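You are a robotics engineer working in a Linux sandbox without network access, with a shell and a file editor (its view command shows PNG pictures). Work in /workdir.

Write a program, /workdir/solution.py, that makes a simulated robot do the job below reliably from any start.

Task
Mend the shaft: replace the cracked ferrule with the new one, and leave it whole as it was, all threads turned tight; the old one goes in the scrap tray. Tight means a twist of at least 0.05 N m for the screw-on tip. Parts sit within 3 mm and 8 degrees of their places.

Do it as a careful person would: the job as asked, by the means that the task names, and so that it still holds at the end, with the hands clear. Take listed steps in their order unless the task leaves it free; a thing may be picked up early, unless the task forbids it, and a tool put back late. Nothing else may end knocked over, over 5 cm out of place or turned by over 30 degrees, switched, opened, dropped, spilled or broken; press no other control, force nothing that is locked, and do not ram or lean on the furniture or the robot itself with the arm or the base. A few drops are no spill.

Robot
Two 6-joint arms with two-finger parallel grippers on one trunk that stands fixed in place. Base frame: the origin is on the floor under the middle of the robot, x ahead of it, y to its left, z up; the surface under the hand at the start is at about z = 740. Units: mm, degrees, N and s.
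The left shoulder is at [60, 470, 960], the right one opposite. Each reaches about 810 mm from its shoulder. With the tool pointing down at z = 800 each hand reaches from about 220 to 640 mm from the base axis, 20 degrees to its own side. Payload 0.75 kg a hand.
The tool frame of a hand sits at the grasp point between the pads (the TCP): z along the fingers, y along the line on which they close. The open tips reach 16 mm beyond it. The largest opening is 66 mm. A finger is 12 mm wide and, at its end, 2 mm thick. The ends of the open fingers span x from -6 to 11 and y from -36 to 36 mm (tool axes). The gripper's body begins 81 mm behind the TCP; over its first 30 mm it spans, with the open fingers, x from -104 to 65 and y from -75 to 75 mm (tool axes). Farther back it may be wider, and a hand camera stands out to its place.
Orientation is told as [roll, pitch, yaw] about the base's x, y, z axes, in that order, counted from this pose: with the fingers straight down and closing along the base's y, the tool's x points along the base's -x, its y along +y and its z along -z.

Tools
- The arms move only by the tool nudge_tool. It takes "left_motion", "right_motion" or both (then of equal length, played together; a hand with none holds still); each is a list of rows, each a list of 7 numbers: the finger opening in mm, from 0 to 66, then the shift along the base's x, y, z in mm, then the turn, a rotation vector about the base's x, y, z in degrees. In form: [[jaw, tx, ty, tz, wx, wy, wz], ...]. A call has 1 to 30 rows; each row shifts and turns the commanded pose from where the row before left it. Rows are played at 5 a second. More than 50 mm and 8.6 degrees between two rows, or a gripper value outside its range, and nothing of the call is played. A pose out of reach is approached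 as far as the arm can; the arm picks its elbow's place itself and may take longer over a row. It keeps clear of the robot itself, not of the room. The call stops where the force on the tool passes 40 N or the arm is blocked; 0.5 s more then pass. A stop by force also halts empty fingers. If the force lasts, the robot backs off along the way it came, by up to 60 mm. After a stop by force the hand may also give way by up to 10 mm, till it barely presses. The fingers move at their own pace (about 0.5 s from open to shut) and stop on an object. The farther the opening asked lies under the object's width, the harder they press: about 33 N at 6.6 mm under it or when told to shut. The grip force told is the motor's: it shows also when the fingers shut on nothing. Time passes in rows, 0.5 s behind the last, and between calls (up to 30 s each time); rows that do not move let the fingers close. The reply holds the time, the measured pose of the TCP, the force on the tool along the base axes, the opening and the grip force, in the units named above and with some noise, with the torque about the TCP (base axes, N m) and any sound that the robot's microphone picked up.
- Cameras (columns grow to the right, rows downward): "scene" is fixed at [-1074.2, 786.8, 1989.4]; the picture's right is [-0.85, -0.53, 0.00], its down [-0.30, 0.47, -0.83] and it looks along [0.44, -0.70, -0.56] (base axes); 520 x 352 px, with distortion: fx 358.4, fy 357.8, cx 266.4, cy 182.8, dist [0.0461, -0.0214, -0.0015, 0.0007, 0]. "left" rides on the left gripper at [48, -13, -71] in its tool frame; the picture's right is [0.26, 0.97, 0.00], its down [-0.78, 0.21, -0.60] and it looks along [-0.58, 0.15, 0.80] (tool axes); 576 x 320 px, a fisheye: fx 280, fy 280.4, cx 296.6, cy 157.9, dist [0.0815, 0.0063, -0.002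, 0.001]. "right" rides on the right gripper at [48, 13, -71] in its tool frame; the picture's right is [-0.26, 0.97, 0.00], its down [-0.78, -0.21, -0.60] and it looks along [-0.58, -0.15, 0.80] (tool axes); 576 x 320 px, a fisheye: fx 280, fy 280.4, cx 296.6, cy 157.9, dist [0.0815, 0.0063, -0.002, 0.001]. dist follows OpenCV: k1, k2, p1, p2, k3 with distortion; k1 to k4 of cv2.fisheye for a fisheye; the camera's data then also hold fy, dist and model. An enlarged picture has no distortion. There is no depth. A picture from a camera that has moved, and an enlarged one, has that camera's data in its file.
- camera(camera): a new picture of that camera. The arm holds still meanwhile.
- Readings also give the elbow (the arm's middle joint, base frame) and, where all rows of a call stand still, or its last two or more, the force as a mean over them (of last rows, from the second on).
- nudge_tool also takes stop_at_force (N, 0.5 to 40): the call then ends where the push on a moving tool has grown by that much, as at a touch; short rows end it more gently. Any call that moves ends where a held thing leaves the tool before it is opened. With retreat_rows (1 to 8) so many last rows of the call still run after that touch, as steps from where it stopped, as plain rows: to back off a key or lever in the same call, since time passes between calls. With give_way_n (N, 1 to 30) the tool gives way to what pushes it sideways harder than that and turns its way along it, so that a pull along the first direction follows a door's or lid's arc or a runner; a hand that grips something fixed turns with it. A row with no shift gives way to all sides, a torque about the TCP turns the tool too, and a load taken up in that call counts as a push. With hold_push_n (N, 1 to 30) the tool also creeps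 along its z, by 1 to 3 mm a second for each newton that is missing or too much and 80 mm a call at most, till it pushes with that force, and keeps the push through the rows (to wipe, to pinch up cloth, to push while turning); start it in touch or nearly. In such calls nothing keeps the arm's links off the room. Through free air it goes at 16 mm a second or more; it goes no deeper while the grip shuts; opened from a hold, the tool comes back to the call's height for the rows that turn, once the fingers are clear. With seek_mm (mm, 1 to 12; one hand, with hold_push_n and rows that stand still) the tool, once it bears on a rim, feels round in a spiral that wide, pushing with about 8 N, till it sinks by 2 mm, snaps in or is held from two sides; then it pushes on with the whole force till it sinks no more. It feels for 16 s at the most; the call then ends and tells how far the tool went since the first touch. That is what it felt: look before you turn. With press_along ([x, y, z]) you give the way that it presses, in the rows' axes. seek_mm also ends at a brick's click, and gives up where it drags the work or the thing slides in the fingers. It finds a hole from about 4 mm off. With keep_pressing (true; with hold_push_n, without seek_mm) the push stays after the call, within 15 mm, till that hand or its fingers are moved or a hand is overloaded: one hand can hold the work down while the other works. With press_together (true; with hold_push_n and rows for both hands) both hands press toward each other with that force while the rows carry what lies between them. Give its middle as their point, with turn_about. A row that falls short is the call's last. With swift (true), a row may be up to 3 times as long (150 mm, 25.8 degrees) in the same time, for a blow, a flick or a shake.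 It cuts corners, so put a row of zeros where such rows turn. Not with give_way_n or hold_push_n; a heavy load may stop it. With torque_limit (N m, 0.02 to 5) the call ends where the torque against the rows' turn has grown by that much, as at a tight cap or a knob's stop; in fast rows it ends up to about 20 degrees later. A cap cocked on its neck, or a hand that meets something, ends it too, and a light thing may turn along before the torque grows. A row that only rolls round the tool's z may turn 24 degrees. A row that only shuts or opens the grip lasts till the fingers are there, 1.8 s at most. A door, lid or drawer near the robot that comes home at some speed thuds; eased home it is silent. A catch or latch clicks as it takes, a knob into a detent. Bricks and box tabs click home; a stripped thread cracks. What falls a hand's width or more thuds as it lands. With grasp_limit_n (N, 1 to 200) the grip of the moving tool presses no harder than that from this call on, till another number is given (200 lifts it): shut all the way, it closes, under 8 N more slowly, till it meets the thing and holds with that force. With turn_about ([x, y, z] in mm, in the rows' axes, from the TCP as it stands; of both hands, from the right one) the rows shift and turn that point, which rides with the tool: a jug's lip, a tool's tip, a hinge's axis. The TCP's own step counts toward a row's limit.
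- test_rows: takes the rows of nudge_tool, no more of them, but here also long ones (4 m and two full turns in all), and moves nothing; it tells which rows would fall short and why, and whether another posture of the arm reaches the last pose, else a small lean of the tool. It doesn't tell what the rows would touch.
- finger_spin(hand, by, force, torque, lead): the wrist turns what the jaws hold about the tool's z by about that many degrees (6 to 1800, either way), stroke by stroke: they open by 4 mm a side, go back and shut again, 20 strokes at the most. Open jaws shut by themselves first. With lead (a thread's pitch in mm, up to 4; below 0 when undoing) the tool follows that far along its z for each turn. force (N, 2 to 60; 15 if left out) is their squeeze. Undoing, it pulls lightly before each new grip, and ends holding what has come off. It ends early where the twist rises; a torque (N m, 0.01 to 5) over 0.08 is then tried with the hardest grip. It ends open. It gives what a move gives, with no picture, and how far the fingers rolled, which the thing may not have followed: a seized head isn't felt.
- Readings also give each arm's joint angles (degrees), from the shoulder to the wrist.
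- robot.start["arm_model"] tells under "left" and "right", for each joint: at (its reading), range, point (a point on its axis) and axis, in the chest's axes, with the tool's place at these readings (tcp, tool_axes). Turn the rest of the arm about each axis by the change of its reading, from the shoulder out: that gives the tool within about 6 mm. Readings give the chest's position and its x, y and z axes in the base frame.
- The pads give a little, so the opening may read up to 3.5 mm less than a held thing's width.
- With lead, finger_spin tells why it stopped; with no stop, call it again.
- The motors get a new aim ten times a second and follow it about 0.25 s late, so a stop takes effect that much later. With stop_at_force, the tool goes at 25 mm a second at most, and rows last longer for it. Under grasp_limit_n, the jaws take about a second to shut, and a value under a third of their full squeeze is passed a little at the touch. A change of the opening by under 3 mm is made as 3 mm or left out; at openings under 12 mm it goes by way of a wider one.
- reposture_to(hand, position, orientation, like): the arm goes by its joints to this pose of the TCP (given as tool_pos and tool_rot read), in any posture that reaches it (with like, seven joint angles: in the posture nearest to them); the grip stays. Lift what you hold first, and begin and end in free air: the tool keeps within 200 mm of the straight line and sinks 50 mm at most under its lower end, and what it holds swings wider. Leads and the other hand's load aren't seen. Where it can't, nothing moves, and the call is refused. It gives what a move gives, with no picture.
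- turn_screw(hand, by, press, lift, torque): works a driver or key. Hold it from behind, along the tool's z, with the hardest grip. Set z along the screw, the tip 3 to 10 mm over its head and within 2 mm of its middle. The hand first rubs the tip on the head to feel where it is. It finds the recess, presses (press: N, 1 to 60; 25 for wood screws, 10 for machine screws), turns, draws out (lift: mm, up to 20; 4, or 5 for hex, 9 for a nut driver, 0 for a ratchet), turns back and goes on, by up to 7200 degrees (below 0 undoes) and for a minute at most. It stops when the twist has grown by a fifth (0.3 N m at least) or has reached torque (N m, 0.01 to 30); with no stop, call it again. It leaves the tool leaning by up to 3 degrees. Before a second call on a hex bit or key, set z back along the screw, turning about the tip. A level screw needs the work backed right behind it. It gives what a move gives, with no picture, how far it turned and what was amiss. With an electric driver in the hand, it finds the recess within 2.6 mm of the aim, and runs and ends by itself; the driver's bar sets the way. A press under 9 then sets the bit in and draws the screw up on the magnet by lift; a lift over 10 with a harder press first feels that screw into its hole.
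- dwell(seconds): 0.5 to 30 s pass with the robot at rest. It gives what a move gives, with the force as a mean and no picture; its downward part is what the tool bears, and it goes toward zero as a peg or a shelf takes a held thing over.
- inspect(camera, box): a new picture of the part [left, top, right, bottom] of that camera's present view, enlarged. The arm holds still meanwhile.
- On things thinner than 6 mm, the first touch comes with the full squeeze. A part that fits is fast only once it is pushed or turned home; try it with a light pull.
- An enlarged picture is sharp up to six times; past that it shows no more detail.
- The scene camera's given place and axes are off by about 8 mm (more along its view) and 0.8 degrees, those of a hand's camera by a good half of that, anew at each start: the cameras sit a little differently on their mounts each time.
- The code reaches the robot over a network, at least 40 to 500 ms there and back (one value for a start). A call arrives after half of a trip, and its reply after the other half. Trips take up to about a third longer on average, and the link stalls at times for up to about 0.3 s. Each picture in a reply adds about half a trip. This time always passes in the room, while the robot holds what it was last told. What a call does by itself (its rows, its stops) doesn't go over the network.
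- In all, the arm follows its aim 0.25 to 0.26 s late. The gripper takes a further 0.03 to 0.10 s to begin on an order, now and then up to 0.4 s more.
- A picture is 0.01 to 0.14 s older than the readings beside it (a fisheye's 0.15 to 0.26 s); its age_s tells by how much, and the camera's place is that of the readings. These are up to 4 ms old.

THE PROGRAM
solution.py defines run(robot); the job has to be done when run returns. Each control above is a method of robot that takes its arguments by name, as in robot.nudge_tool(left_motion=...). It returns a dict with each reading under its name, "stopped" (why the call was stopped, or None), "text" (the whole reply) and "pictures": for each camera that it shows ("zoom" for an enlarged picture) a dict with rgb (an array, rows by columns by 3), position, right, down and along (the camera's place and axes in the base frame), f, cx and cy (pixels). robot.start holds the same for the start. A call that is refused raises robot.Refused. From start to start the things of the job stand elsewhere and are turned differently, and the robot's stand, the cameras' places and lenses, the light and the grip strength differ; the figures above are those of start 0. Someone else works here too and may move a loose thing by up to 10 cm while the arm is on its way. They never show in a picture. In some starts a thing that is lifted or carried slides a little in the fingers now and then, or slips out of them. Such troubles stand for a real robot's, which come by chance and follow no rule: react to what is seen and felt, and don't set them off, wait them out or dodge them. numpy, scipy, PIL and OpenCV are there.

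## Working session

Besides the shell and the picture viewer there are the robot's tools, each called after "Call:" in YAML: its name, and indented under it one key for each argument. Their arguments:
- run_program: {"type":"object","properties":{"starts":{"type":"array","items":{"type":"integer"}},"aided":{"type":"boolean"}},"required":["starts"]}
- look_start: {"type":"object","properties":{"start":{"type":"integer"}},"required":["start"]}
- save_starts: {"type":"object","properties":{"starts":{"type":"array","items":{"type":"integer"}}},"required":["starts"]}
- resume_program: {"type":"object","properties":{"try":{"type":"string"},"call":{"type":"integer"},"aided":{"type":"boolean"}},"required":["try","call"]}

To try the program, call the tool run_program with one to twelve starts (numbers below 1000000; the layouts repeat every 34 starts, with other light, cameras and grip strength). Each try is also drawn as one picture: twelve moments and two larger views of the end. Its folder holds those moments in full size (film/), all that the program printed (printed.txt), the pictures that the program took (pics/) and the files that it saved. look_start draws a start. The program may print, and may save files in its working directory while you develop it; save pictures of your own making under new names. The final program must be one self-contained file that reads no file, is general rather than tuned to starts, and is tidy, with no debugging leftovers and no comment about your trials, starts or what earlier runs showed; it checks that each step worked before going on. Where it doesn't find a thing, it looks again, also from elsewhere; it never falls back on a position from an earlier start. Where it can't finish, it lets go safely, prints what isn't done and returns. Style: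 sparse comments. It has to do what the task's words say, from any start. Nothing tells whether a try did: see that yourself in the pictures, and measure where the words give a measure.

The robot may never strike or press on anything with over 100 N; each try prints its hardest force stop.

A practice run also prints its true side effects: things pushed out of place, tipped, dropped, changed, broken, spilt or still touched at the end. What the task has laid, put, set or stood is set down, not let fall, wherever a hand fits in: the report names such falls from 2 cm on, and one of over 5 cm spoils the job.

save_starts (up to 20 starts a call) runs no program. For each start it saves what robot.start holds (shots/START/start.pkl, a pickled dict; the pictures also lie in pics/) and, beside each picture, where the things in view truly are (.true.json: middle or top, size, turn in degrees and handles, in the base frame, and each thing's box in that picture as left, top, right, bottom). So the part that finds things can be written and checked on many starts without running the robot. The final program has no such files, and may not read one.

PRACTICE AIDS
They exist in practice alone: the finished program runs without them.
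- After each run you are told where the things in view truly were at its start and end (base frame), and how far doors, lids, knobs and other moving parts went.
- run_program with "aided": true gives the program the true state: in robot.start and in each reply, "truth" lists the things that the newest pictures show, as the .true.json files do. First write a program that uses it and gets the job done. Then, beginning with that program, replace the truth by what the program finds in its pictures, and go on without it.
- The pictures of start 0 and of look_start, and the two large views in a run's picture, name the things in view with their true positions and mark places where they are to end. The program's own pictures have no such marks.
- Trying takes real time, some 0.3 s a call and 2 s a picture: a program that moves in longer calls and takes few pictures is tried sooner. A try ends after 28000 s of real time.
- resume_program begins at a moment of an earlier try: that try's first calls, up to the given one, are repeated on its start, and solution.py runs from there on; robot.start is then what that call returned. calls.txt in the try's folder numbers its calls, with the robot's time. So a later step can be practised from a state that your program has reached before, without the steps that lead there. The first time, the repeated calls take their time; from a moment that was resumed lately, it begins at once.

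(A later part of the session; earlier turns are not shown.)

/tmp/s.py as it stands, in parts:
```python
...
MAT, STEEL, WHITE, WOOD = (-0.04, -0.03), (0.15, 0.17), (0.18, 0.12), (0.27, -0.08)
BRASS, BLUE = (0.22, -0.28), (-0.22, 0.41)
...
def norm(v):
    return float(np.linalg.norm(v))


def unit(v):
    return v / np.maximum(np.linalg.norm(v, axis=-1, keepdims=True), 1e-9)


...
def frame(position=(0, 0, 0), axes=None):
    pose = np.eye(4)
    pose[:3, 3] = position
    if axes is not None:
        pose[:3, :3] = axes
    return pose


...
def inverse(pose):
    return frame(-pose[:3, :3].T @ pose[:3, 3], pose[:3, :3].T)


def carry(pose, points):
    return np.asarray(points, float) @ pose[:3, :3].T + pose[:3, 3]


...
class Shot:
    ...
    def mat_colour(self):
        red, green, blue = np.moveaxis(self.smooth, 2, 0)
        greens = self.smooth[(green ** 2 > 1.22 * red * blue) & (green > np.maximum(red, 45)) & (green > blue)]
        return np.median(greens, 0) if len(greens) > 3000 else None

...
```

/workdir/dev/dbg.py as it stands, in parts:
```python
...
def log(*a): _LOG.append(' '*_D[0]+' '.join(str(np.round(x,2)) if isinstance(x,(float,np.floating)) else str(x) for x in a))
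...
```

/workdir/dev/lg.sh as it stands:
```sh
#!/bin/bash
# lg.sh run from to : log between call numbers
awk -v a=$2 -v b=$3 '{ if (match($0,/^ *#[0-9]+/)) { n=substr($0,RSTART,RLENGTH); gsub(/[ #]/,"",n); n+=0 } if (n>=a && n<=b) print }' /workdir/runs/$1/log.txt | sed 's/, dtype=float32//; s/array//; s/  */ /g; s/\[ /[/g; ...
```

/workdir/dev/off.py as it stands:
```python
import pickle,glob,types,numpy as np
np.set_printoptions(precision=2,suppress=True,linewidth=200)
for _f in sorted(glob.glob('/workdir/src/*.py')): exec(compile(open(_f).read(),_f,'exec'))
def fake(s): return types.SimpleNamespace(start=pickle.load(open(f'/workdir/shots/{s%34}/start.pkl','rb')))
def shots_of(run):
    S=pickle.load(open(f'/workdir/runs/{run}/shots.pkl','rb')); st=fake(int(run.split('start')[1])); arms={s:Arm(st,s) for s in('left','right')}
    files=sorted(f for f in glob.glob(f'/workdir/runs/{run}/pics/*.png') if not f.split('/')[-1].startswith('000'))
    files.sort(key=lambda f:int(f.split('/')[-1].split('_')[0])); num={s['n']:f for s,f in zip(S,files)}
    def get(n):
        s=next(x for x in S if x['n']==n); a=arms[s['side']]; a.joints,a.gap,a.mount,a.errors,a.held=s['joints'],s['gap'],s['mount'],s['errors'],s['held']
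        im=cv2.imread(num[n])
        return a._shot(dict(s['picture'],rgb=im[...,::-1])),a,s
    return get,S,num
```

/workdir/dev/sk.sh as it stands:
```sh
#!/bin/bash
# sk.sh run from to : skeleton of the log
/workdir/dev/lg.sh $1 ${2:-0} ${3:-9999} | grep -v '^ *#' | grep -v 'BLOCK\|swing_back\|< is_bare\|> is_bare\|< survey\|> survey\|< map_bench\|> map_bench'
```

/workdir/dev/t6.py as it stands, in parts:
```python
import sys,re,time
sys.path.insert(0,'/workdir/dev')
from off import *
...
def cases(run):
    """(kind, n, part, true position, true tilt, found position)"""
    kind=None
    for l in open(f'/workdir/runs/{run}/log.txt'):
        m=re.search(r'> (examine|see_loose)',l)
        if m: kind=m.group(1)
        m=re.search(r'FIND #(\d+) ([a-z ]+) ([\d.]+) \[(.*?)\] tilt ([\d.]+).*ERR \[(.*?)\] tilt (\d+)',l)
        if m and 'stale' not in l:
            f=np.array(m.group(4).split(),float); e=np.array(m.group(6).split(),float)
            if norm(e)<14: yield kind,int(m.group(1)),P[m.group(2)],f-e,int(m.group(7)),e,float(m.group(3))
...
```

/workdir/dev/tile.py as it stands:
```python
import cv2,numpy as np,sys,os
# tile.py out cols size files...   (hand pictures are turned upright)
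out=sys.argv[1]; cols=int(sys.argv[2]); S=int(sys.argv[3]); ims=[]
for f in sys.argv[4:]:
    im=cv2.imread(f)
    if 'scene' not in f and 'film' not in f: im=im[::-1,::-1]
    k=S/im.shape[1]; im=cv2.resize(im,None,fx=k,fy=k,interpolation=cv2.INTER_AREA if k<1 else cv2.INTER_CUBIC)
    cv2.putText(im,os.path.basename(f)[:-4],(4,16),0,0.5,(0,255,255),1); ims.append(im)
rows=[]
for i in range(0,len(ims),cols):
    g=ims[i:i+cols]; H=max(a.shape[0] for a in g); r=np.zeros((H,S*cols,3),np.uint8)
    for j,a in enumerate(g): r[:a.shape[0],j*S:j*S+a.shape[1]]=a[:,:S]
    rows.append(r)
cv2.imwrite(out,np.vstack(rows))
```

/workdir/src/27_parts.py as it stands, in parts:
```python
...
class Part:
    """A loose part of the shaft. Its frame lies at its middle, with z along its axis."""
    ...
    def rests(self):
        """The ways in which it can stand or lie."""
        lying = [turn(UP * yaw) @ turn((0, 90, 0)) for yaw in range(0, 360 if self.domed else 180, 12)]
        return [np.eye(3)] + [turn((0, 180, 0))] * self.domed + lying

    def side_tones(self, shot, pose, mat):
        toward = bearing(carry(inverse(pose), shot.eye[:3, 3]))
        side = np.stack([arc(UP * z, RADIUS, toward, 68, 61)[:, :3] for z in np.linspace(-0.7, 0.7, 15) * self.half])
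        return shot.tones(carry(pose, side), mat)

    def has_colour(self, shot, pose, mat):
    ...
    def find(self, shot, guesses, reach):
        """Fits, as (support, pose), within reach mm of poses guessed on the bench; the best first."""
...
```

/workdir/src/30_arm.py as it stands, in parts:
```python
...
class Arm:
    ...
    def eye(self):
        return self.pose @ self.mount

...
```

```bash
cd /workdir && for s in 1 11 23; do echo == $s; grep -E "RESCUE|TROUBLE" runs/034_start$s/log.txt | sed 's/  */ /g' | uniq -c | head -32; done
```

```text
== 1
      1 RESCUE new ferrule 90 0 -0.0 7.5
      1 RESCUED gap 19.8
      1 RESCUE new ferrule 90 -20 20.0 8.84
      1 RESCUED gap 19.5
      1 RESCUE new ferrule 0 -20 45.0 10.85
      1 RESCUED gap 12.1
      1 RESCUE tip 90 0 20.0 23.9
      1 RESCUED gap 11.5
      1 RESCUE tip 90 20 -0.0 8.7
      1  TROUBLE the fingers missed the tip
      1 RESCUE tip 0 -20 -15.0 9.51
      1 RESCUED gap 14.3
      1  TROUBLE the collar slipped out of the fingers
      1 RESCUE collar 90 20 -35.0 inf
      1  TROUBLE the collar is no longer where it was
      1 RESCUE collar 0 20 25.0 14.51
      1  TROUBLE the collar is no longer where it was
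      6  TROUBLE the collar was not found
== 11
      1 RESCUE new ferrule 90 0 -35.0 inf
      1  TROUBLE a place is out of the right arm's reach
      1 RESCUE new ferrule 90 -20 -35.0 inf
      1  TROUBLE a place is out of the right arm's reach
      1 RESCUE new ferrule 0 20 -35.0 inf
      1  TROUBLE a place is out of the right arm's reach
      1 RESCUE tip 90 0 25.0 20.49
      1 RESCUED gap 11.5
      1 RESCUE tip 90 20 -5.0 9.31
      1 RESCUED gap 11.5
      1 RESCUE tip 0 -20 -20.0 13.75
      1 RESCUED gap 14.4
      1  TROUBLE the tip slipped out of the fingers
      1 RESCUE collar 90 0 -20.0 16.67
      1  TROUBLE a place is out of the left arm's reach
      1 RESCUE collar 90 20 20.0 22.76
      1  TROUBLE a place is out of the left arm's reach
      1 RESCUE collar 0 -20 -20.0 10.49
      1  TROUBLE a place is out of the left arm's reach
== 23
      1 RESCUE new ferrule 90 0 15.0 33.89
      1 RESCUED gap 19.7
      1 RESCUE new ferrule 90 -20 30.0 10.64
      1 RESCUED gap 21.8
      1 RESCUE new ferrule 0 20 15.0 21.69
      1 RESCUED gap 12.0
      1 TROUBLE cannot lay
      1 RESCUE tip 90 -20 -0.0 8.32
      1 RESCUED gap 11.5
      1 RESCUE tip 0 -20 30.0 26.42
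      1 RESCUED gap 12.2
      1 RESCUE collar 90 0 15.0 14.85
      1 RESCUED gap 8.0
      1 RESCUE collar 90 -20 5.0 7.67
      1 RESCUED gap 8.0
      1 RESCUE collar 0 20 -0.0 8.72
      1 RESCUED gap 13.7
      6  TROUBLE the tip could not be taken up
```

```bash
cd /workdir && dev/sk.sh 034_start23 640 720 | cut -c1-150 | head -60
```

```text
 > check_shaft collar
 LIFT #644 collar -0.17 sup 0.85 col1 cr0 ERR [0. 0. -0.17] tilt 180 yaw -23.0
 < check_shaft -0.17
> fit tip
 > fetch tip [369.77 -99.98 848.] ..
 > locate tip
 > examine tip [425.69 -194.74 746.32]
 FIND #646 tip 0.89 [427.12 -196.23 743.65] tilt 90.0 col1 cr0 ERR [-1.14 0.45 -3.35] tilt 90 yaw 110.0
 < examine True
 > park tip
 > pick tip [428.26 -195.8 756.7]
 > see_loose tip
 FIND #649 tip 0.93 [427.54 -196.85 744.87] tilt 90.0 col1 cr0 ERR [-0.72 -0.17 -2.13] tilt 90 yaw 110.0
 > see_loose tip
 FIND #651 tip 0.78 [427.17 -197.23 745.42] tilt 90.0 col1 cr0 ERR [-1.1 -0.54 -1.58] tilt 90 yaw 110.0
 HOLD [3.7 0. 12.73] -79.9
 HELD #657 0.76 [3.25 -0.17 12.72] -79.96 tilt 89.84 ERR [-0.94 -0.18 -1.28] tilt 90 yaw 110.0
 > put_away
 > set_down [266.35 -135.57 759.6] [266. -136.5 740.]
 HELD #662 0.8 [3.22 -0.18 12.81] -79.57 tilt 89.77 ERR [0.48 1.55 -0.8] tilt 90 yaw 151.0
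 > lower [266.35 -135.57 759.72] 1.5 6
 < lower -1.04
 > locate tip
 > examine tip [266.43 -135.44 745.51]
 FIND #674 tip 0.88 [266.53 -134.99 744.46] tilt 90.0 col1 cr0 ERR [-0.42 2.51 -2.54] tilt 90 yaw 150.0
 < examine True
 > park tip
 > pick tip [267.74 -132.84 756.95]
 > see_loose tip
 FIND #677 tip 0.88 [266.89 -135.46 745.13] tilt 90.0 col1 cr0 ERR [-0.06 2.05 -1.87] tilt 90 yaw 150.0
 > see_loose tip
 FIND #679 tip 0.88 [267.16 -135.36 745.55] tilt 90.0 col1 cr0 ERR [0.2 2.15 -1.45] tilt 90 yaw 150.0
 HOLD [3.73 0. 11.82] -84.85
 HELD #685 0.88 [3.27 -0.17 11.8] -84.25 tilt 89.3 ERR [0.58 1.47 -0.89] tilt 90 yaw 150.0
 > put_away
 > set_down [266.89 -134.63 758.57] [266. -136.5 740.]
 HELD #690 0.89 [3.27 -0.15 11.76] -84.18 tilt 89.88 ERR [-0.02 1.47 -0.26] tilt 90 yaw 150.0
 > lower [266.89 -134.63 758.53] 1.5 6
 < lower -0.58
 > locate tip
 > examine tip [266.88 -135.15 745.9]
 FIND #701 tip 0.9 [266.9 -135.11 744.85] tilt 90.0 col1 cr0 ERR [-0.06 2.4 -2.15] tilt 90 yaw 150.0
 < examine True
 > park tip
 > pick tip [268.11 -132.96 757.34]
 > see_loose tip
 FIND #704 tip 0.9 [267.57 -134.92 745.22] tilt 90.0 col1 cr0 ERR [0.62 2.59 -1.78] tilt 90 yaw 150.0
 > see_loose tip
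 FIND #706 tip 0.86 [267.39 -135.05 745.31] tilt 90.0 col1 cr0 ERR [0.44 2.46 -1.69] tilt 90 yaw 150.0
 HOLD [4.71 -0. 11.76] -84.83
 HELD #712 0.92 [3.5 -0.16 11.28] -84.41 tilt 89.53 ERR [-0.23 1.74 -0.02] tilt 90 yaw 150.0
 > put_away
 > set_down [267.05 -134.35 758.07] [266. -136.5 740.]
 HELD #717 0.92 [3.51 -0.15 11.24] -84.36 tilt 89.79 ERR [-0. 1.76 -0.18] tilt 90 yaw 150.0
 > lower [267.05 -134.35 758.04] 1.5 6
```

```bash
cd /workdir && dev/lg.sh 034_start1 530 552 | cut -c1-170; echo; dev/lg.sh 034_start11 172 181 | cut -c1-170
```

```text
 #531 1017s r [-4.95 -148.68 154.88] y48 l4.1 F [3.22 2.86 -0.59] M [0.03, 0.02, 0.02] g 49.9 0.1 
 FIND #532 collar 0.54 [409.18 -74.3 761.18] tilt 0.0 col0 cr1 ERR [317. -20.66 617.18] tilt 0 yaw -57.0 stale
 < examine False
 > examine collar [418.72 29.41 770.5]
 #533 1020s r [-2.25 -43.55 156.18] y54 l8.0 F [-3.11 -3.86 -0.45] M [0.05, -0.07, -0.02] g 49.9 0.2 
 FIND #534 collar 0.65 [417.59 55.16 781.64] tilt 90.0 col1 cr0 ERR [325.41 108.8 637.64] tilt 0 yaw -57.0 stale
 < examine True
 < search True
RESCUE collar 90 20 -35.0 inf
> pick collar [416.44 44.16 791.24]
 #535 1026s r [-3.25 -11.63 154.26] y-96 l-34.7 F [2.64 2.4 -0.79] M [0.02, -0.03, 0.02] g 26.0 0.1 
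 #536 1028s r [-0.49 -12.62 94.33] y-96 l-34.7 F [0.7 0.6 0.9] M [-0.07, 0.05, 0.08] g 26.0 0.1 
 > see_loose collar
 FIND #537 collar 0.27 [417.94 55.77 788.73] tilt 90.0 col0 cr0 ERR [325.76 109.41 644.73] tilt 0 yaw -57.0 stale
 TROUBLE the collar is no longer where it was
> recover None
 #538 1030s r [-1.87 -12.53 92.77] y-96 l-34.9 F [0.3 0.48 1.16] M [-0.01, 0.06, 0.03] g 30.1 0.1 
 #539 1032s r [-1.56 -13.6 154.19] y-96 l-34.8 F [0.8 0.6 -1.4] M [0.07, -0.01, -0.02] g 30.1 0.1 
 #540 1033s r [-1.13 -13.33 154.72] y-96 l-34.9 F [1.6 0.2 -0.5] M [0.06, 0.02, 0.02] g 30.1 0.0 
> locate collar
 #541 1038s r [-136.58 -468.18 304.14] y0 l0.0 F [0.29 0.33 -0.9] M [0.04, -0.06, -0.03] g 30.1 0.1 
 > examine collar [417.59 55.16 781.64]
 #542 1043s l [4.37 20.57 154.9] y-49 l3.7 F [-2.42 2.7 -0.23] M [-0.06, -0.09, 0.01] g 49.9 0.0 
 FIND #543 collar 0.66 [420.63 49.66 780.84] tilt 90.0 col1 cr0 ERR [328.45 103.3 636.84] tilt 0 yaw -57.0 stale
 < examine True
RESCUE collar 0 20 25.0 14.51
> pick collar [421.78 51.95 794.77]
 #544 1048s l [7.21 8.24 154.31] y-117 l24.8 F [0.38 -0.56 1.04] M [0.06, 0.02, -0.05] g 26.0 0.1 
 #545 1050s l [6.22 8.46 94.05] y-117 l24.8 F [-0.3 0.3 1.3] M [0.02, 0.04, -0.06] g 26.0 0.1 
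 > see_loose collar
 FIND #546 collar 0.26 [420.83 54.08 780.27] tilt 90.0 col1 cr0 ERR [328.65 107.72 636.27] tilt 0 yaw -57.0 stale
 TROUBLE the collar is no longer where it was
> recover None
 #547 1052s l [5.67 8.37 92.06] y-117 l24.9 F [0.7 -0.35 0.7] M [0.07, 0.07, -0.1] g 30.1 0.1 
 #548 1053s l [5.26 9.14 155.52] y-116 l24.8 F [-0.7 0.3 -0.2] M [-0.05, -0.09, 0.03] g 30.1 0.0 
 #549 1054s l [5.91 9.93 155.54] y-116 l24.6 F [1.3 -1.6 1.2] M [-0.01, 0.05, -0.05] g 30.1 0.1 
> fit new ferrule
 > fetch new ferrule [417.8 49.39 820.] ..
 > locate new ferrule
 > examine new ferrule [419.65 177.99 752.1]
 #550 1058s l [-3.21 151.25 154.97] y-39 l4.1 F [2.67 -1.97 -0.1] M [0.01, 0.06, 0.01] g 49.9 0.0 
 FIND #551 new ferrule 0.89 [418.93 180.95 752.28] tilt 0.0 col1 cr0 ERR [-1.86 0.29 2.28] tilt 0 yaw -33.0
 < examine True
 > pick new ferrule [419.63 180.95 766.72]
 #552 1062s l [4.57 131.32 154.22] y-0 l12.0 F [3.03 -2.44 -0.23] M [0.02, 0.09, 0.02] g 27.6 0.0 

 #173 280s r [-95.44 -66.4 243.72] y88 l-22.3 F [2.06 4.46 0.64] M [-0.06, 0.05, -0.01] g 65.7 0.0 
 #175 282s r [-95.77 -126.38 245.05] y83 l-22.0 F [1.66 3.17 0.62] M [-0.12, 0.03, -0.02] g 65.7 0.0 
 < survey ..
 MAP tray (([369.5, -183.]), 'ERR [1.75 -1.86 -12.] tilt 0 yaw 112.0', -68) [540.59 -43.55]
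 < map_bench ..
 > locate cracked ferrule
 > examine cracked ferrule [370.51 -181.71 753.73]
 #177 286s r [-23.39 -157.07 155.53] y43 l3.9 F [2.36 2.27 -0.44] M [-0.07, 0.07, 0.0] g 49.6 0.0 
 FIND #178 cracked ferrule 0.81 [370.24 -180.86 754.6] tilt 0.0 col1 cr0 ERR [2.5 1.28 0.6] tilt 0 yaw -120.0
 < examine True
> locate new ferrule
 > examine new ferrule [403.91 203.13 745.89]
 #179 290s r [-13.23 168.49 154.89] y63 l24.1 F [-2.5 -4.81 -0.47] M [0.09, -0.06, 0.0] g 49.6 0.0 
 FIND #180 new ferrule 0.81 [403.87 203.46 746.19] tilt 90.0 col1 cr0 ERR [-1.95 -0.11 0.19] tilt 90 yaw 90.0
 < examine True
RESCUE new ferrule 90 0 -35.0 inf
> pick new ferrule [392.81 203.58 755.79]
 TROUBLE a place is out of the right arm's reach
> recover None
 #181 292s r [-13.2 168.54 154.67] y63 l23.8 F [-2.9 -5.95 -0.57] M [0.08, -0.03, -0.01] g 31.6 0.1 
```

```bash
cd /workdir && dev/lg.sh 034_start1 345 353 | cut -c1-170; echo; dev/lg.sh 034_start1 386 399 | cut -c1-200; echo; dev/lg.sh 034_start11 272 282 | cut -c1-200
```

```text
 #345 658s l [55.46 141.77 23.45] y-100 l0.1 F [0.7 -0.5 1.] M [-0.01, 0.09, 0.01] g 25.1 0.0 
 > see_loose tip
 FIND #346 tip 0.77 [474.34 195.03 745.17] tilt 90.0 col1 cr0 ERR [-0.84 -0.14 -1.83] tilt 90 yaw -122.0
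 #347 660s l [55.39 141.93 17.93] y-100 l-0.1 F [-2.34 1.37 1.04] M [0.08, 0.09, -0.03] g 25.1 0.0 
 #348 662s l [56.83 140.82 5.26] y-99 l0.2 F [-0.9 -0.5 1.2] M [0.09, 0.09, 0.02] g 25.1 0.1 
 #349 663s l [55.41 142.29 -0.5] y-100 l-0.2 F [-2.2 1. 0.8] M [-0.02, 0.0, 0.03] g 25.1 0.1 
 #350 664s l [55.06 141.97 -0.23] y-100 l-0.1 F [2.8 -1.4 -1.6] M [0.06, 0.08, -0.04] g 25.1 0.1 
 #351 666s l [55.6 141.66 -0.03] y-100 l-0.0 F [3.7 -2.5 -1.8] M [0.03, 0.09, 0.01] g 25.1 0.1 
 #352 668s l [55.34 142.48 0.73] y-100 l0.1 F [2.46 -1.55 -1.88] M [-0.04, -0.09, -0.05] g 0.3 0.2 
 TROUBLE the fingers missed the tip
> recover None
 #353 669s l [55.35 142.54 0.54] y-100 l0.2 F [3.11 -1.85 -1.42] M [0.03, 0.08, -0.01] g 23.2 0.2 

 #387 730s l [-106.28 9.69 155.22] y-90 l44.8 F [2.28 -1.72 -1.27] M [0.01, 0.08, -0.08] g 26.4 0.0 
 #388 732s l [-105.5 9.02 65.23] y-90 l45.1 F [0.7 -0.1 1.3] M [-0.03, 0.01, -0.02] g 26.4 0.1 
 > see_loose collar
 FIND #389 collar 0.95 [311.76 26.61 744.2] tilt 0.0 col1 cr0 ERR [0.11 -1.89 0.2] tilt 0 yaw -75.0
 #390 735s l [-105.42 -17.51 24.74] y-90 l45.2 F [-2.4 1. 1.5] M [-0.07, 0.01, -0.07] g 26.4 0.0 
 > see_loose collar
 FIND #391 collar 0.96 [311.93 26.61 744.1] tilt 0.0 col1 cr0 ERR [0.29 -1.89 0.1] tilt 0 yaw -75.0
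 #392 737s l [-104.66 -19.28 20.55] y-90 l45.0 F [-1.12 1.55 1.08] M [-0.08, 0.07, -0.07] g 26.4 0.0 
 #393 739s l [-105.16 -25.4 12.42] y-90 l45.0 F [-1.4 1.8 1.3] M [-0.06, 0.02, -0.03] g 26.4 0.1 
 #394 740s l [-105.03 -26.28 8.91] y-90 l45.0 F [-0.6 1.2 1.5] M [0.1, -0.08, 0.0] g 26.4 0.2 
 #395 742s l [-104.78 -26.87 9.38] y-90 l45.0 F [-1.15 1.25 1.3] M [-0.04, 0.03, 0.02] g 11.8 18.6 
 HOLD [6.63 -0. 16.84] 44.99
 #396 744s l [-105.09 -25.52 153.11] y-90 l44.7 F [0.1 0.8 -2.4] M [0.04, -0.07, 0.1] g 11.8 18.9 
 HELD #397 0.76 [6.92 0.04 16.76] 44.44 tilt 0.27 ERR [1.14 -1.24 -0.29] tilt 1 yaw -61.0
> set_down [343.83 81.99 754.01] [339.5 66. 740.]
 #398 751s l [-80.44 17.19 154.77] y65 l-42.9 F [-3.2 1.6 0.3] M [0.01, -0.09, 0.09] g 0.0 4.9 heard: thud | stopped in row 25 (left hand): the held thing left the tool; the commanded pose is now the 
 TROUBLE the collar slipped out of the fingers
> recover None
 #399 752s l [-80.56 17.33 154.76] y64 l-42.8 F [0.91 -0.6 -0.32] M [0.01, 0.03, -0.07] g 22.9 0.0 heard: thud

 #272 449s r [61.94 -86.85 22.63] y-154 l-20.3 F [0.9 0.3 1.7] M [0.01, 0.04, -0.07] g 26.6 0.0 
 > see_loose tip
 FIND #273 tip 0.7 [449.19 -129.93 745.38] tilt 90.0 col1 cr0 ERR [2.03 0.84 -1.62] tilt 90 yaw -44.0
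 #274 451s r [62.22 -85.93 19.25] y-154 l-20.1 F [-1.75 -2.13 0.69] M [0.03, -0.05, 0.05] g 26.6 0.1 
 #275 452s r [62.38 -86.35 5.26] y-154 l-20.4 F [0.5 -0.3 0.7] M [-0.07, 0.06, -0.02] g 26.6 0.0 
 #276 454s r [61.65 -86.67 2.35] y-154 l-20.0 F [-1.7 -1.6 1.5] M [-0.05, 0.01, 0.0] g 26.6 0.0 
 #277 455s r [61.84 -86.13 2.34] y-154 l-20.0 F [-1.33 -1.23 0.88] M [-0.02, 0.0, 0.02] g 14.4 19.3 
 #278 456s r [61.73 -86.1 2.14] y-154 l-19.9 F [-1.25 -0.71 1.01] M [-0.09, 0.01, -0.02] g 14.4 19.7 
 HOLD [3.49 0. 13.82] 70.08
 #279 458s r [60.19 -85.77 152.62] y-154 l-19.6 F [0.8 1.2 -1.6] M [0.07, -0.05, 0.03] g 14.4 19.6 
 HELD #280 0.39 [3.49 0. 13.82] 70.08 tilt 89.68 ERR [-0.84 0.87 -2.15] tilt 91 yaw -42.0
RESCUED gap 14.4
> put_away
 > is_bare [450.5 -132. 740.] (-0.04, -0.03) 18
 #281 460s r [59.01 -89.8 152.42] y-177 l-15.9 F [-0.7 -1.5 0.4] M [0.05, -0.02, 0.04] g 0.9 0.0 heard: thud | stopped in row 5 (right hand): the held thing left the tool; the commanded pose is now th
 TROUBLE the tip slipped out of the fingers
> recover None
 #282 461s r [58.89 -89.58 152.53] y-177 l-15.9 F [-0.54 -0.79 -0.18] M [-0.03, -0.02, -0.03] g 22.9 0.0 
```

```bash
cd /workdir && dev/sk.sh 034_start11 340 440 | grep -E "FIND|TROUB|> (set_down|locate|search)|< search" | cut -c1-150 | awk '!/stale/' | head -40
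```

```text
 > search collar ..
 FIND #372 collar 0.59 [452.63 -129.69 740.1] tilt 90.0 col0 cr0 ERR [2.49 3.11 -5.9] tilt 90 yaw 30.0
 FIND #374 collar 0.39 [435.43 46.53 747.63] tilt 90.0 col0 cr0 ERR [-14.71 179.33 1.63] tilt 90 yaw 30.0
 FIND #376 collar 0.55 [321.4 49.37 750.18] tilt 90.0 col0 cr0 ERR [-128.74 182.17 4.18] tilt 90 yaw 30.0
 FIND #378 collar 0.28 [442.71 180.46 742.29] tilt 90.0 col0 cr0 ERR [-7.43 313.26 -3.71] tilt 90 yaw 30.0
 FIND #380 collar 0.37 [321.37 174.16 743.66] tilt 90.0 col0 cr0 ERR [-128.77 306.96 -2.34] tilt 90 yaw 30.0
 FIND #382 collar 0.7 [385.68 -35.89 776.47] tilt 90.0 col0 cr0 ERR [-64.46 96.9 30.47] tilt 90 yaw 30.0
 FIND #384 collar 0.28 [394.19 -3.77 773.07] tilt 90.0 col0 cr0 ERR [-55.95 129.03 27.07] tilt 90 yaw 30.0
 < search False
 > search collar ..
 FIND #417 collar 0.85 [449.94 -132.87 747.02] tilt 90.0 col1 cr0 ERR [-0.2 -0.08 1.02] tilt 90 yaw 30.0
 < search True
 TROUBLE a place is out of the left arm's reach
> locate collar
 FIND #422 collar 0.63 [451.27 -131. 745.69] tilt 90.0 col0 cr0 ERR [1.13 1.8 -0.31] tilt 90 yaw 30.0
 > search collar ..
 FIND #440 collar 0.59 [453.13 -128.95 739.19] tilt 90.0 col0 cr0 ERR [2.99 3.85 -6.81] tilt 90 yaw 30.0
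```

```bash
cd /workdir && python3 dev/tile.py /tmp/a.png 3 420 runs/034_start11/v372_find.jpg runs/034_start11/v422_find.jpg runs/034_start11/v417_find.jpg runs/034_start1/v534_find.jpg runs/034_start1/v543_find.jpg runs/034_start11/v382_find.jpg
```

```text
(no output)
```

View /tmp/a.png

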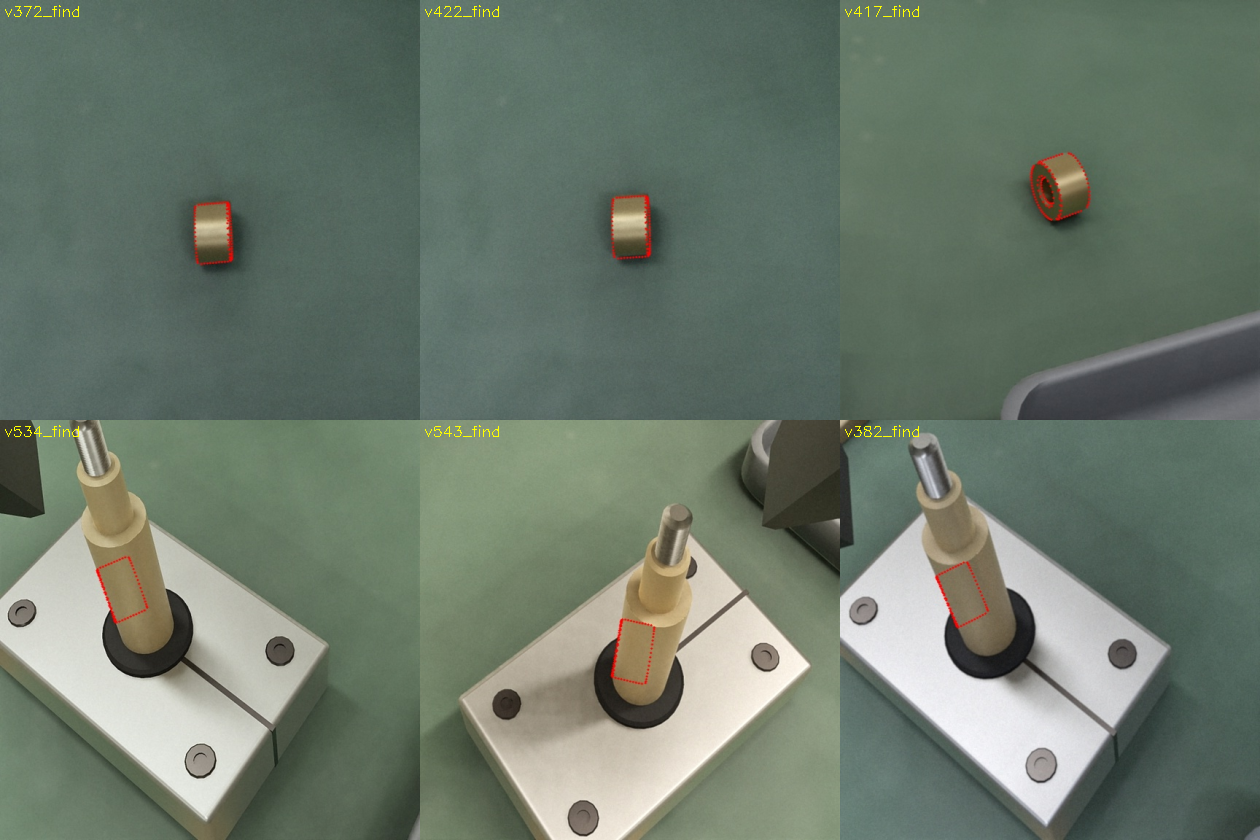

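```bash
cd /workdir && cat dev/t6.py && cat > dev/t12.py <<'EOF'
import sys,re; sys.path.insert(0,'/workdir/dev')
from off import *
C=Part("collar", 100, 8, 2.85, 3.45, BRASS)
for run in sys.argv[1:]:
    run=run.split('/')[-1]; get,S,num=shots_of(run); T=open(f'/workdir/runs/{run}/log.txt').read()
    for m in re.finditer(r'FIND #(\d+) collar ([\d.]+) \[(.*?)\] tilt (\S+) col(\d) cr\d ERR \[(.*?)\] tilt (\d+) yaw (\S+)\n',T):
        n=int(m[1]); pos=np.array(m[3].split(),float); err=np.array(m[6].split(),float)
        if norm(err)>12 or int(m[7])!=90: continue
        shot,a,s=get(n); prev=[x['n'] for x in S if x['n']<n and x['picture'].get('model')=='fisheye'][-1]; mat=get(prev)[0].mat_colour(); shot,a,s=get(n)
        sup,pose=C.find(shot,[frame(pos,ax) for ax in C.rests()],22)[0]
        t=C.side_tones(shot,pose,mat); facing=unit(carry(inverse(pose),shot.eye[:3,3]))[2]
        seen=np.median(t[10:14,15:-15],(0,1))[:2]
        print(run,n,m[2],m[5],'now %.2f'%sup,int(C.has_colour(shot,pose,mat)),'facing %.2f'%facing,pose[:3,3]-pos+err,seen,np.median(t[10:14],(0,1))[:2],np.array([norm(seen-h) for h in (BRASS,WOOD,MAT)]))
EOF
python3 dev/t12.py runs/034_start11 runs/034_start23 runs/032_* runs/033_* 2>&1 | head -50
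```

```text
import sys,re,time
sys.path.insert(0,'/workdir/dev')
from off import *
N={'tip':'screw-on tip','collar':'brass collar'}
P={p.name:p for p in (Job(types.SimpleNamespace(start=fake(0).start,Refused=KeyError)).parts)}
def cases(run):
    """(kind, n, part, true position, true tilt, found position)"""
    kind=None
    for l in open(f'/workdir/runs/{run}/log.txt'):
        m=re.search(r'> (examine|see_loose)',l)
        if m: kind=m.group(1)
        m=re.search(r'FIND #(\d+) ([a-z ]+) ([\d.]+) \[(.*?)\] tilt ([\d.]+).*ERR \[(.*?)\] tilt (\d+)',l)
        if m and 'stale' not in l:
            f=np.array(m.group(4).split(),float); e=np.array(m.group(6).split(),float)
            if norm(e)<14: yield kind,int(m.group(1)),P[m.group(2)],f-e,int(m.group(7)),e,float(m.group(3))
def draw(shot,part,pose,fn):
    im=np.ascontiguousarray(shot.rgb[...,::-1]).astype(np.uint8)
    _,px,_=on_picture(shot,part.edges,inverse(shot.eye)@pose)
    for u in px[shot.shows(px)]: cv2.circle(im,tuple(int(v) for v in u*16),14,(0,0,255),-1,16,4)
    cv2.imwrite(fn,im)
if __name__=='__main__':
  only=sys.argv[1]
  for run in sys.argv[2:]:
    run=run.split('/')[-1]
    get,S,num=shots_of(run); last={}
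    for kind,n,part,true,tilt,e,sup in cases(run):
        if only=='odd' and not(45<tilt<135 or tilt>135 and part.domed): continue
        shot,a,s=get(n); t=time.time()
        if kind=='examine': fits=part.find(shot,[frame(true+(4,-3,3),ax) for ax in part.rests()],22)
        elif part.name in last: fits=part.find(shot,[frame(unit(last[part.name][:3,3]-shot.eye[:3,3])*d)@last[part.name] for d in(0,-5,5)],8)
        else: continue
        last[part.name]=fits[0][1]
        print(run[4:],n,kind[:4],part.name[:6],tilt,'old %.2f'%sup,np.round(e,1),'new %.2f'%fits[0][0],np.round(fits[0][1][:3,3]-true,1),'t%.0f y%.0f'%(tilt_of(fits[0][1]),bearing(fits[0][1][:,2])),'%.1fs'%(time.time()-t))
        draw(shot,part,fits[0][1],f'/tmp/f_{run[9:]}_{n}.jpg')
034_start11 310 0.58 0 now 0.61 0 facing -0.05 [ 2.78  3.5  -5.73] [ 0.27 -0.18] [ 0.27 -0.27] [0.12 0.1  0.34]
034_start11 328 0.61 0 now 0.61 0 facing -0.06 [ 3.1   3.68 -8.66] [ 0.27 -0.17] [ 0.27 -0.27] [0.12 0.09 0.34]
034_start11 372 0.59 0 now 0.55 0 facing -0.06 [ 2.78  3.38 -7.08] [ 0.27 -0.18] [ 0.27 -0.28] [0.11 0.1  0.34]
034_start11 417 0.85 1 now 0.85 1 facing 0.45 [-0.11 -0.1   0.92] [ 0.27 -0.19] [ 0.27 -0.24] [0.1  0.11 0.35]
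034_start11 422 0.63 0 now 0.74 0 facing -0.07 [-0.    0.69  4.  ] [ 0.23 -0.11] [ 0.23 -0.19] [0.17 0.05 0.28]
034_start11 440 0.59 0 now 0.53 0 facing -0.06 [ 3.59  4.46 -9.26] [ 0.27 -0.18] [ 0.27 -0.28] [0.11 0.1  0.34]
034_start11 484 0.59 0 now 0.55 0 facing -0.06 [ 2.9   3.46 -7.95] [ 0.27 -0.18] [ 0.27 -0.27] [0.11 0.1  0.34]
034_start11 521 0.88 1 now 0.88 1 facing 0.45 [-0.05 -0.16  0.51] [ 0.27 -0.2 ] [ 0.27 -0.24] [0.09 0.12 0.36]
034_start11 526 0.61 0 now 0.53 0 facing -0.06 [ 2.8   3.43 -7.42] [ 0.23 -0.1 ] [ 0.23 -0.2 ] [0.18 0.04 0.28]
034_start11 544 0.61 0 now 0.61 0 facing -0.05 [ 3.07  3.56 -7.92] [ 0.27 -0.18] [ 0.27 -0.27] [0.11 0.1  0.34]
034_start11 588 0.59 0 now 0.70 0 facing -0.07 [0.79 1.71 2.08] [ 0.27 -0.17] [ 0.26 -0.27] [0.12 0.09 0.34]
034_start11 626 0.87 1 now 0.87 1 facing 0.46 [-0.18  0.37  0.75] [ 0.28 -0.19] [ 0.27 -0.24] [0.11 0.11 0.36]
034_start11 701 0.74 0 now 0.71 0 facing -0.07 [1.   1.04 1.92] [ 0.23 -0.13] [ 0.23 -0.21] [0.15 0.06 0.29]
034_start11 719 0.62 0 now 0.57 0 facing -0.05 [ 2.84  2.85 -7.79] [ 0.27 -0.17] [ 0.27 -0.27] [0.12 0.09 0.34]
034_start11 763 0.63 0 now 0.64 0 facing -0.07 [0.47 0.59 2.96] [ 0.27 -0.18] [ 0.27 -0.26] [0.11 0.1  0.34]
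034_start11 801 0.88 1 now 0.89 1 facing 0.46 [0.19 0.49 0.15] [ 0.27 -0.19] [ 0.27 -0.24] [0.1  0.11 0.35]
034_start11 805 0.9 0 now 0.91 0 facing -0.83 [1.8  0.84 1.7 ] [ 0.26 -0.17] [ 0.25 -0.17] [0.12 0.09 0.33]
034_start11 807 0.85 0 now 0.86 0 facing -0.90 [1.8  0.71 1.36] [ 0.25 -0.15] [ 0.24 -0.14] [0.14 0.07 0.31]
034_start23 421 0.87 1 now 0.86 0 facing -0.11 [-0.99  2.47 -0.  ] [ 0.27 -0.18] [ 0.27 -0.29] [0.11 0.1  0.35]
034_start23 424 0.76 1 now 0.75 1 facing 0.09 [-0.29  1.8  -0.07] [ 0.29 -0.22] [ 0.28 -0.27] [0.09 0.14 0.38]
034_start23 426 0.77 1 now 0.74 1 facing 0.11 [0.07 1.43 0.23] [ 0.31 -0.25] [ 0.29 -0.27] [0.09 0.17 0.41]
034_start23 446 0.8 1 now 0.80 1 facing -0.31 [-2.43 -0.85  0.14] [ 0.29 -0.24] [ 0.26 -0.31] [0.08 0.17 0.39]
034_start23 449 0.77 1 now 0.77 1 facing -0.19 [-1.5  -2.16  1.66] [ 0.31 -0.31] [ 0.3  -0.35] [0.1  0.23 0.45]
034_start23 451 0.8 1 now 0.80 1 facing -0.24 [-1.46 -1.23 -0.75] [ 0.33 -0.37] [ 0.31 -0.37] [0.14 0.3  0.5 ]
034_start23 473 0.8 1 now 0.80 1 facing -0.31 [-2.05 -0.41 -0.08] [ 0.29 -0.25] [ 0.26 -0.32] [0.07 0.17 0.39]
034_start23 476 0.86 1 now 0.86 1 facing -0.30 [-1.73 -0.84 -0.74] [ 0.3  -0.28] [ 0.29 -0.34] [0.08 0.21 0.43]
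034_start23 478 0.95 1 now 0.95 1 facing -0.39 [-0.97 -0.58 -0.44] [ 0.32 -0.32] [ 0.31 -0.35] [0.1  0.24 0.46]
034_start23 565 0.8 1 now 0.81 1 facing -0.30 [-0.35  1.24  1.12] [ 0.29 -0.27] [ 0.28 -0.3 ] [0.07 0.19 0.41]
034_start23 577 0.88 1 now 0.89 1 facing 0.80 [ 0.39  0.97 -0.57] [ 0.3  -0.21] [ 0.28 -0.25] [0.11 0.13 0.38]
034_start23 579 0.85 1 now 0.87 1 facing 0.88 [ 0.86  0.36 -0.79] [ 0.3  -0.21] [ 0.28 -0.24] [0.1  0.14 0.39]
033_start21 209 0.92 1 now 0.93 1 facing 0.01 [-0.01  1.07  4.46] [ 0.29 -0.25] [ 0.29 -0.3 ] [0.07 0.17 0.4 ]
```

```bash
cd /workdir && cat > /tmp/z.py <<'EOF'
import sys; sys.path.insert(0,'/workdir/dev')
from off import *
get,S,num=shots_of('034_start11')
ims=[]
for n in (372,422):
    for f in (num[n],f'/workdir/runs/034_start11/v{n}_find.jpg'):
        im=cv2.imread(f); h=im.shape[0]; c=im[int(.44*h):int(.66*h),int(.42*h):int(.6*h)]; ims.append(cv2.resize(c,(324,396),interpolation=cv2.INTER_CUBIC))
print(im.shape); cv2.imwrite('/tmp/a.png',np.hstack(ims))
EOF
python3 /tmp/z.py
```

```text
(576, 576, 3)
```

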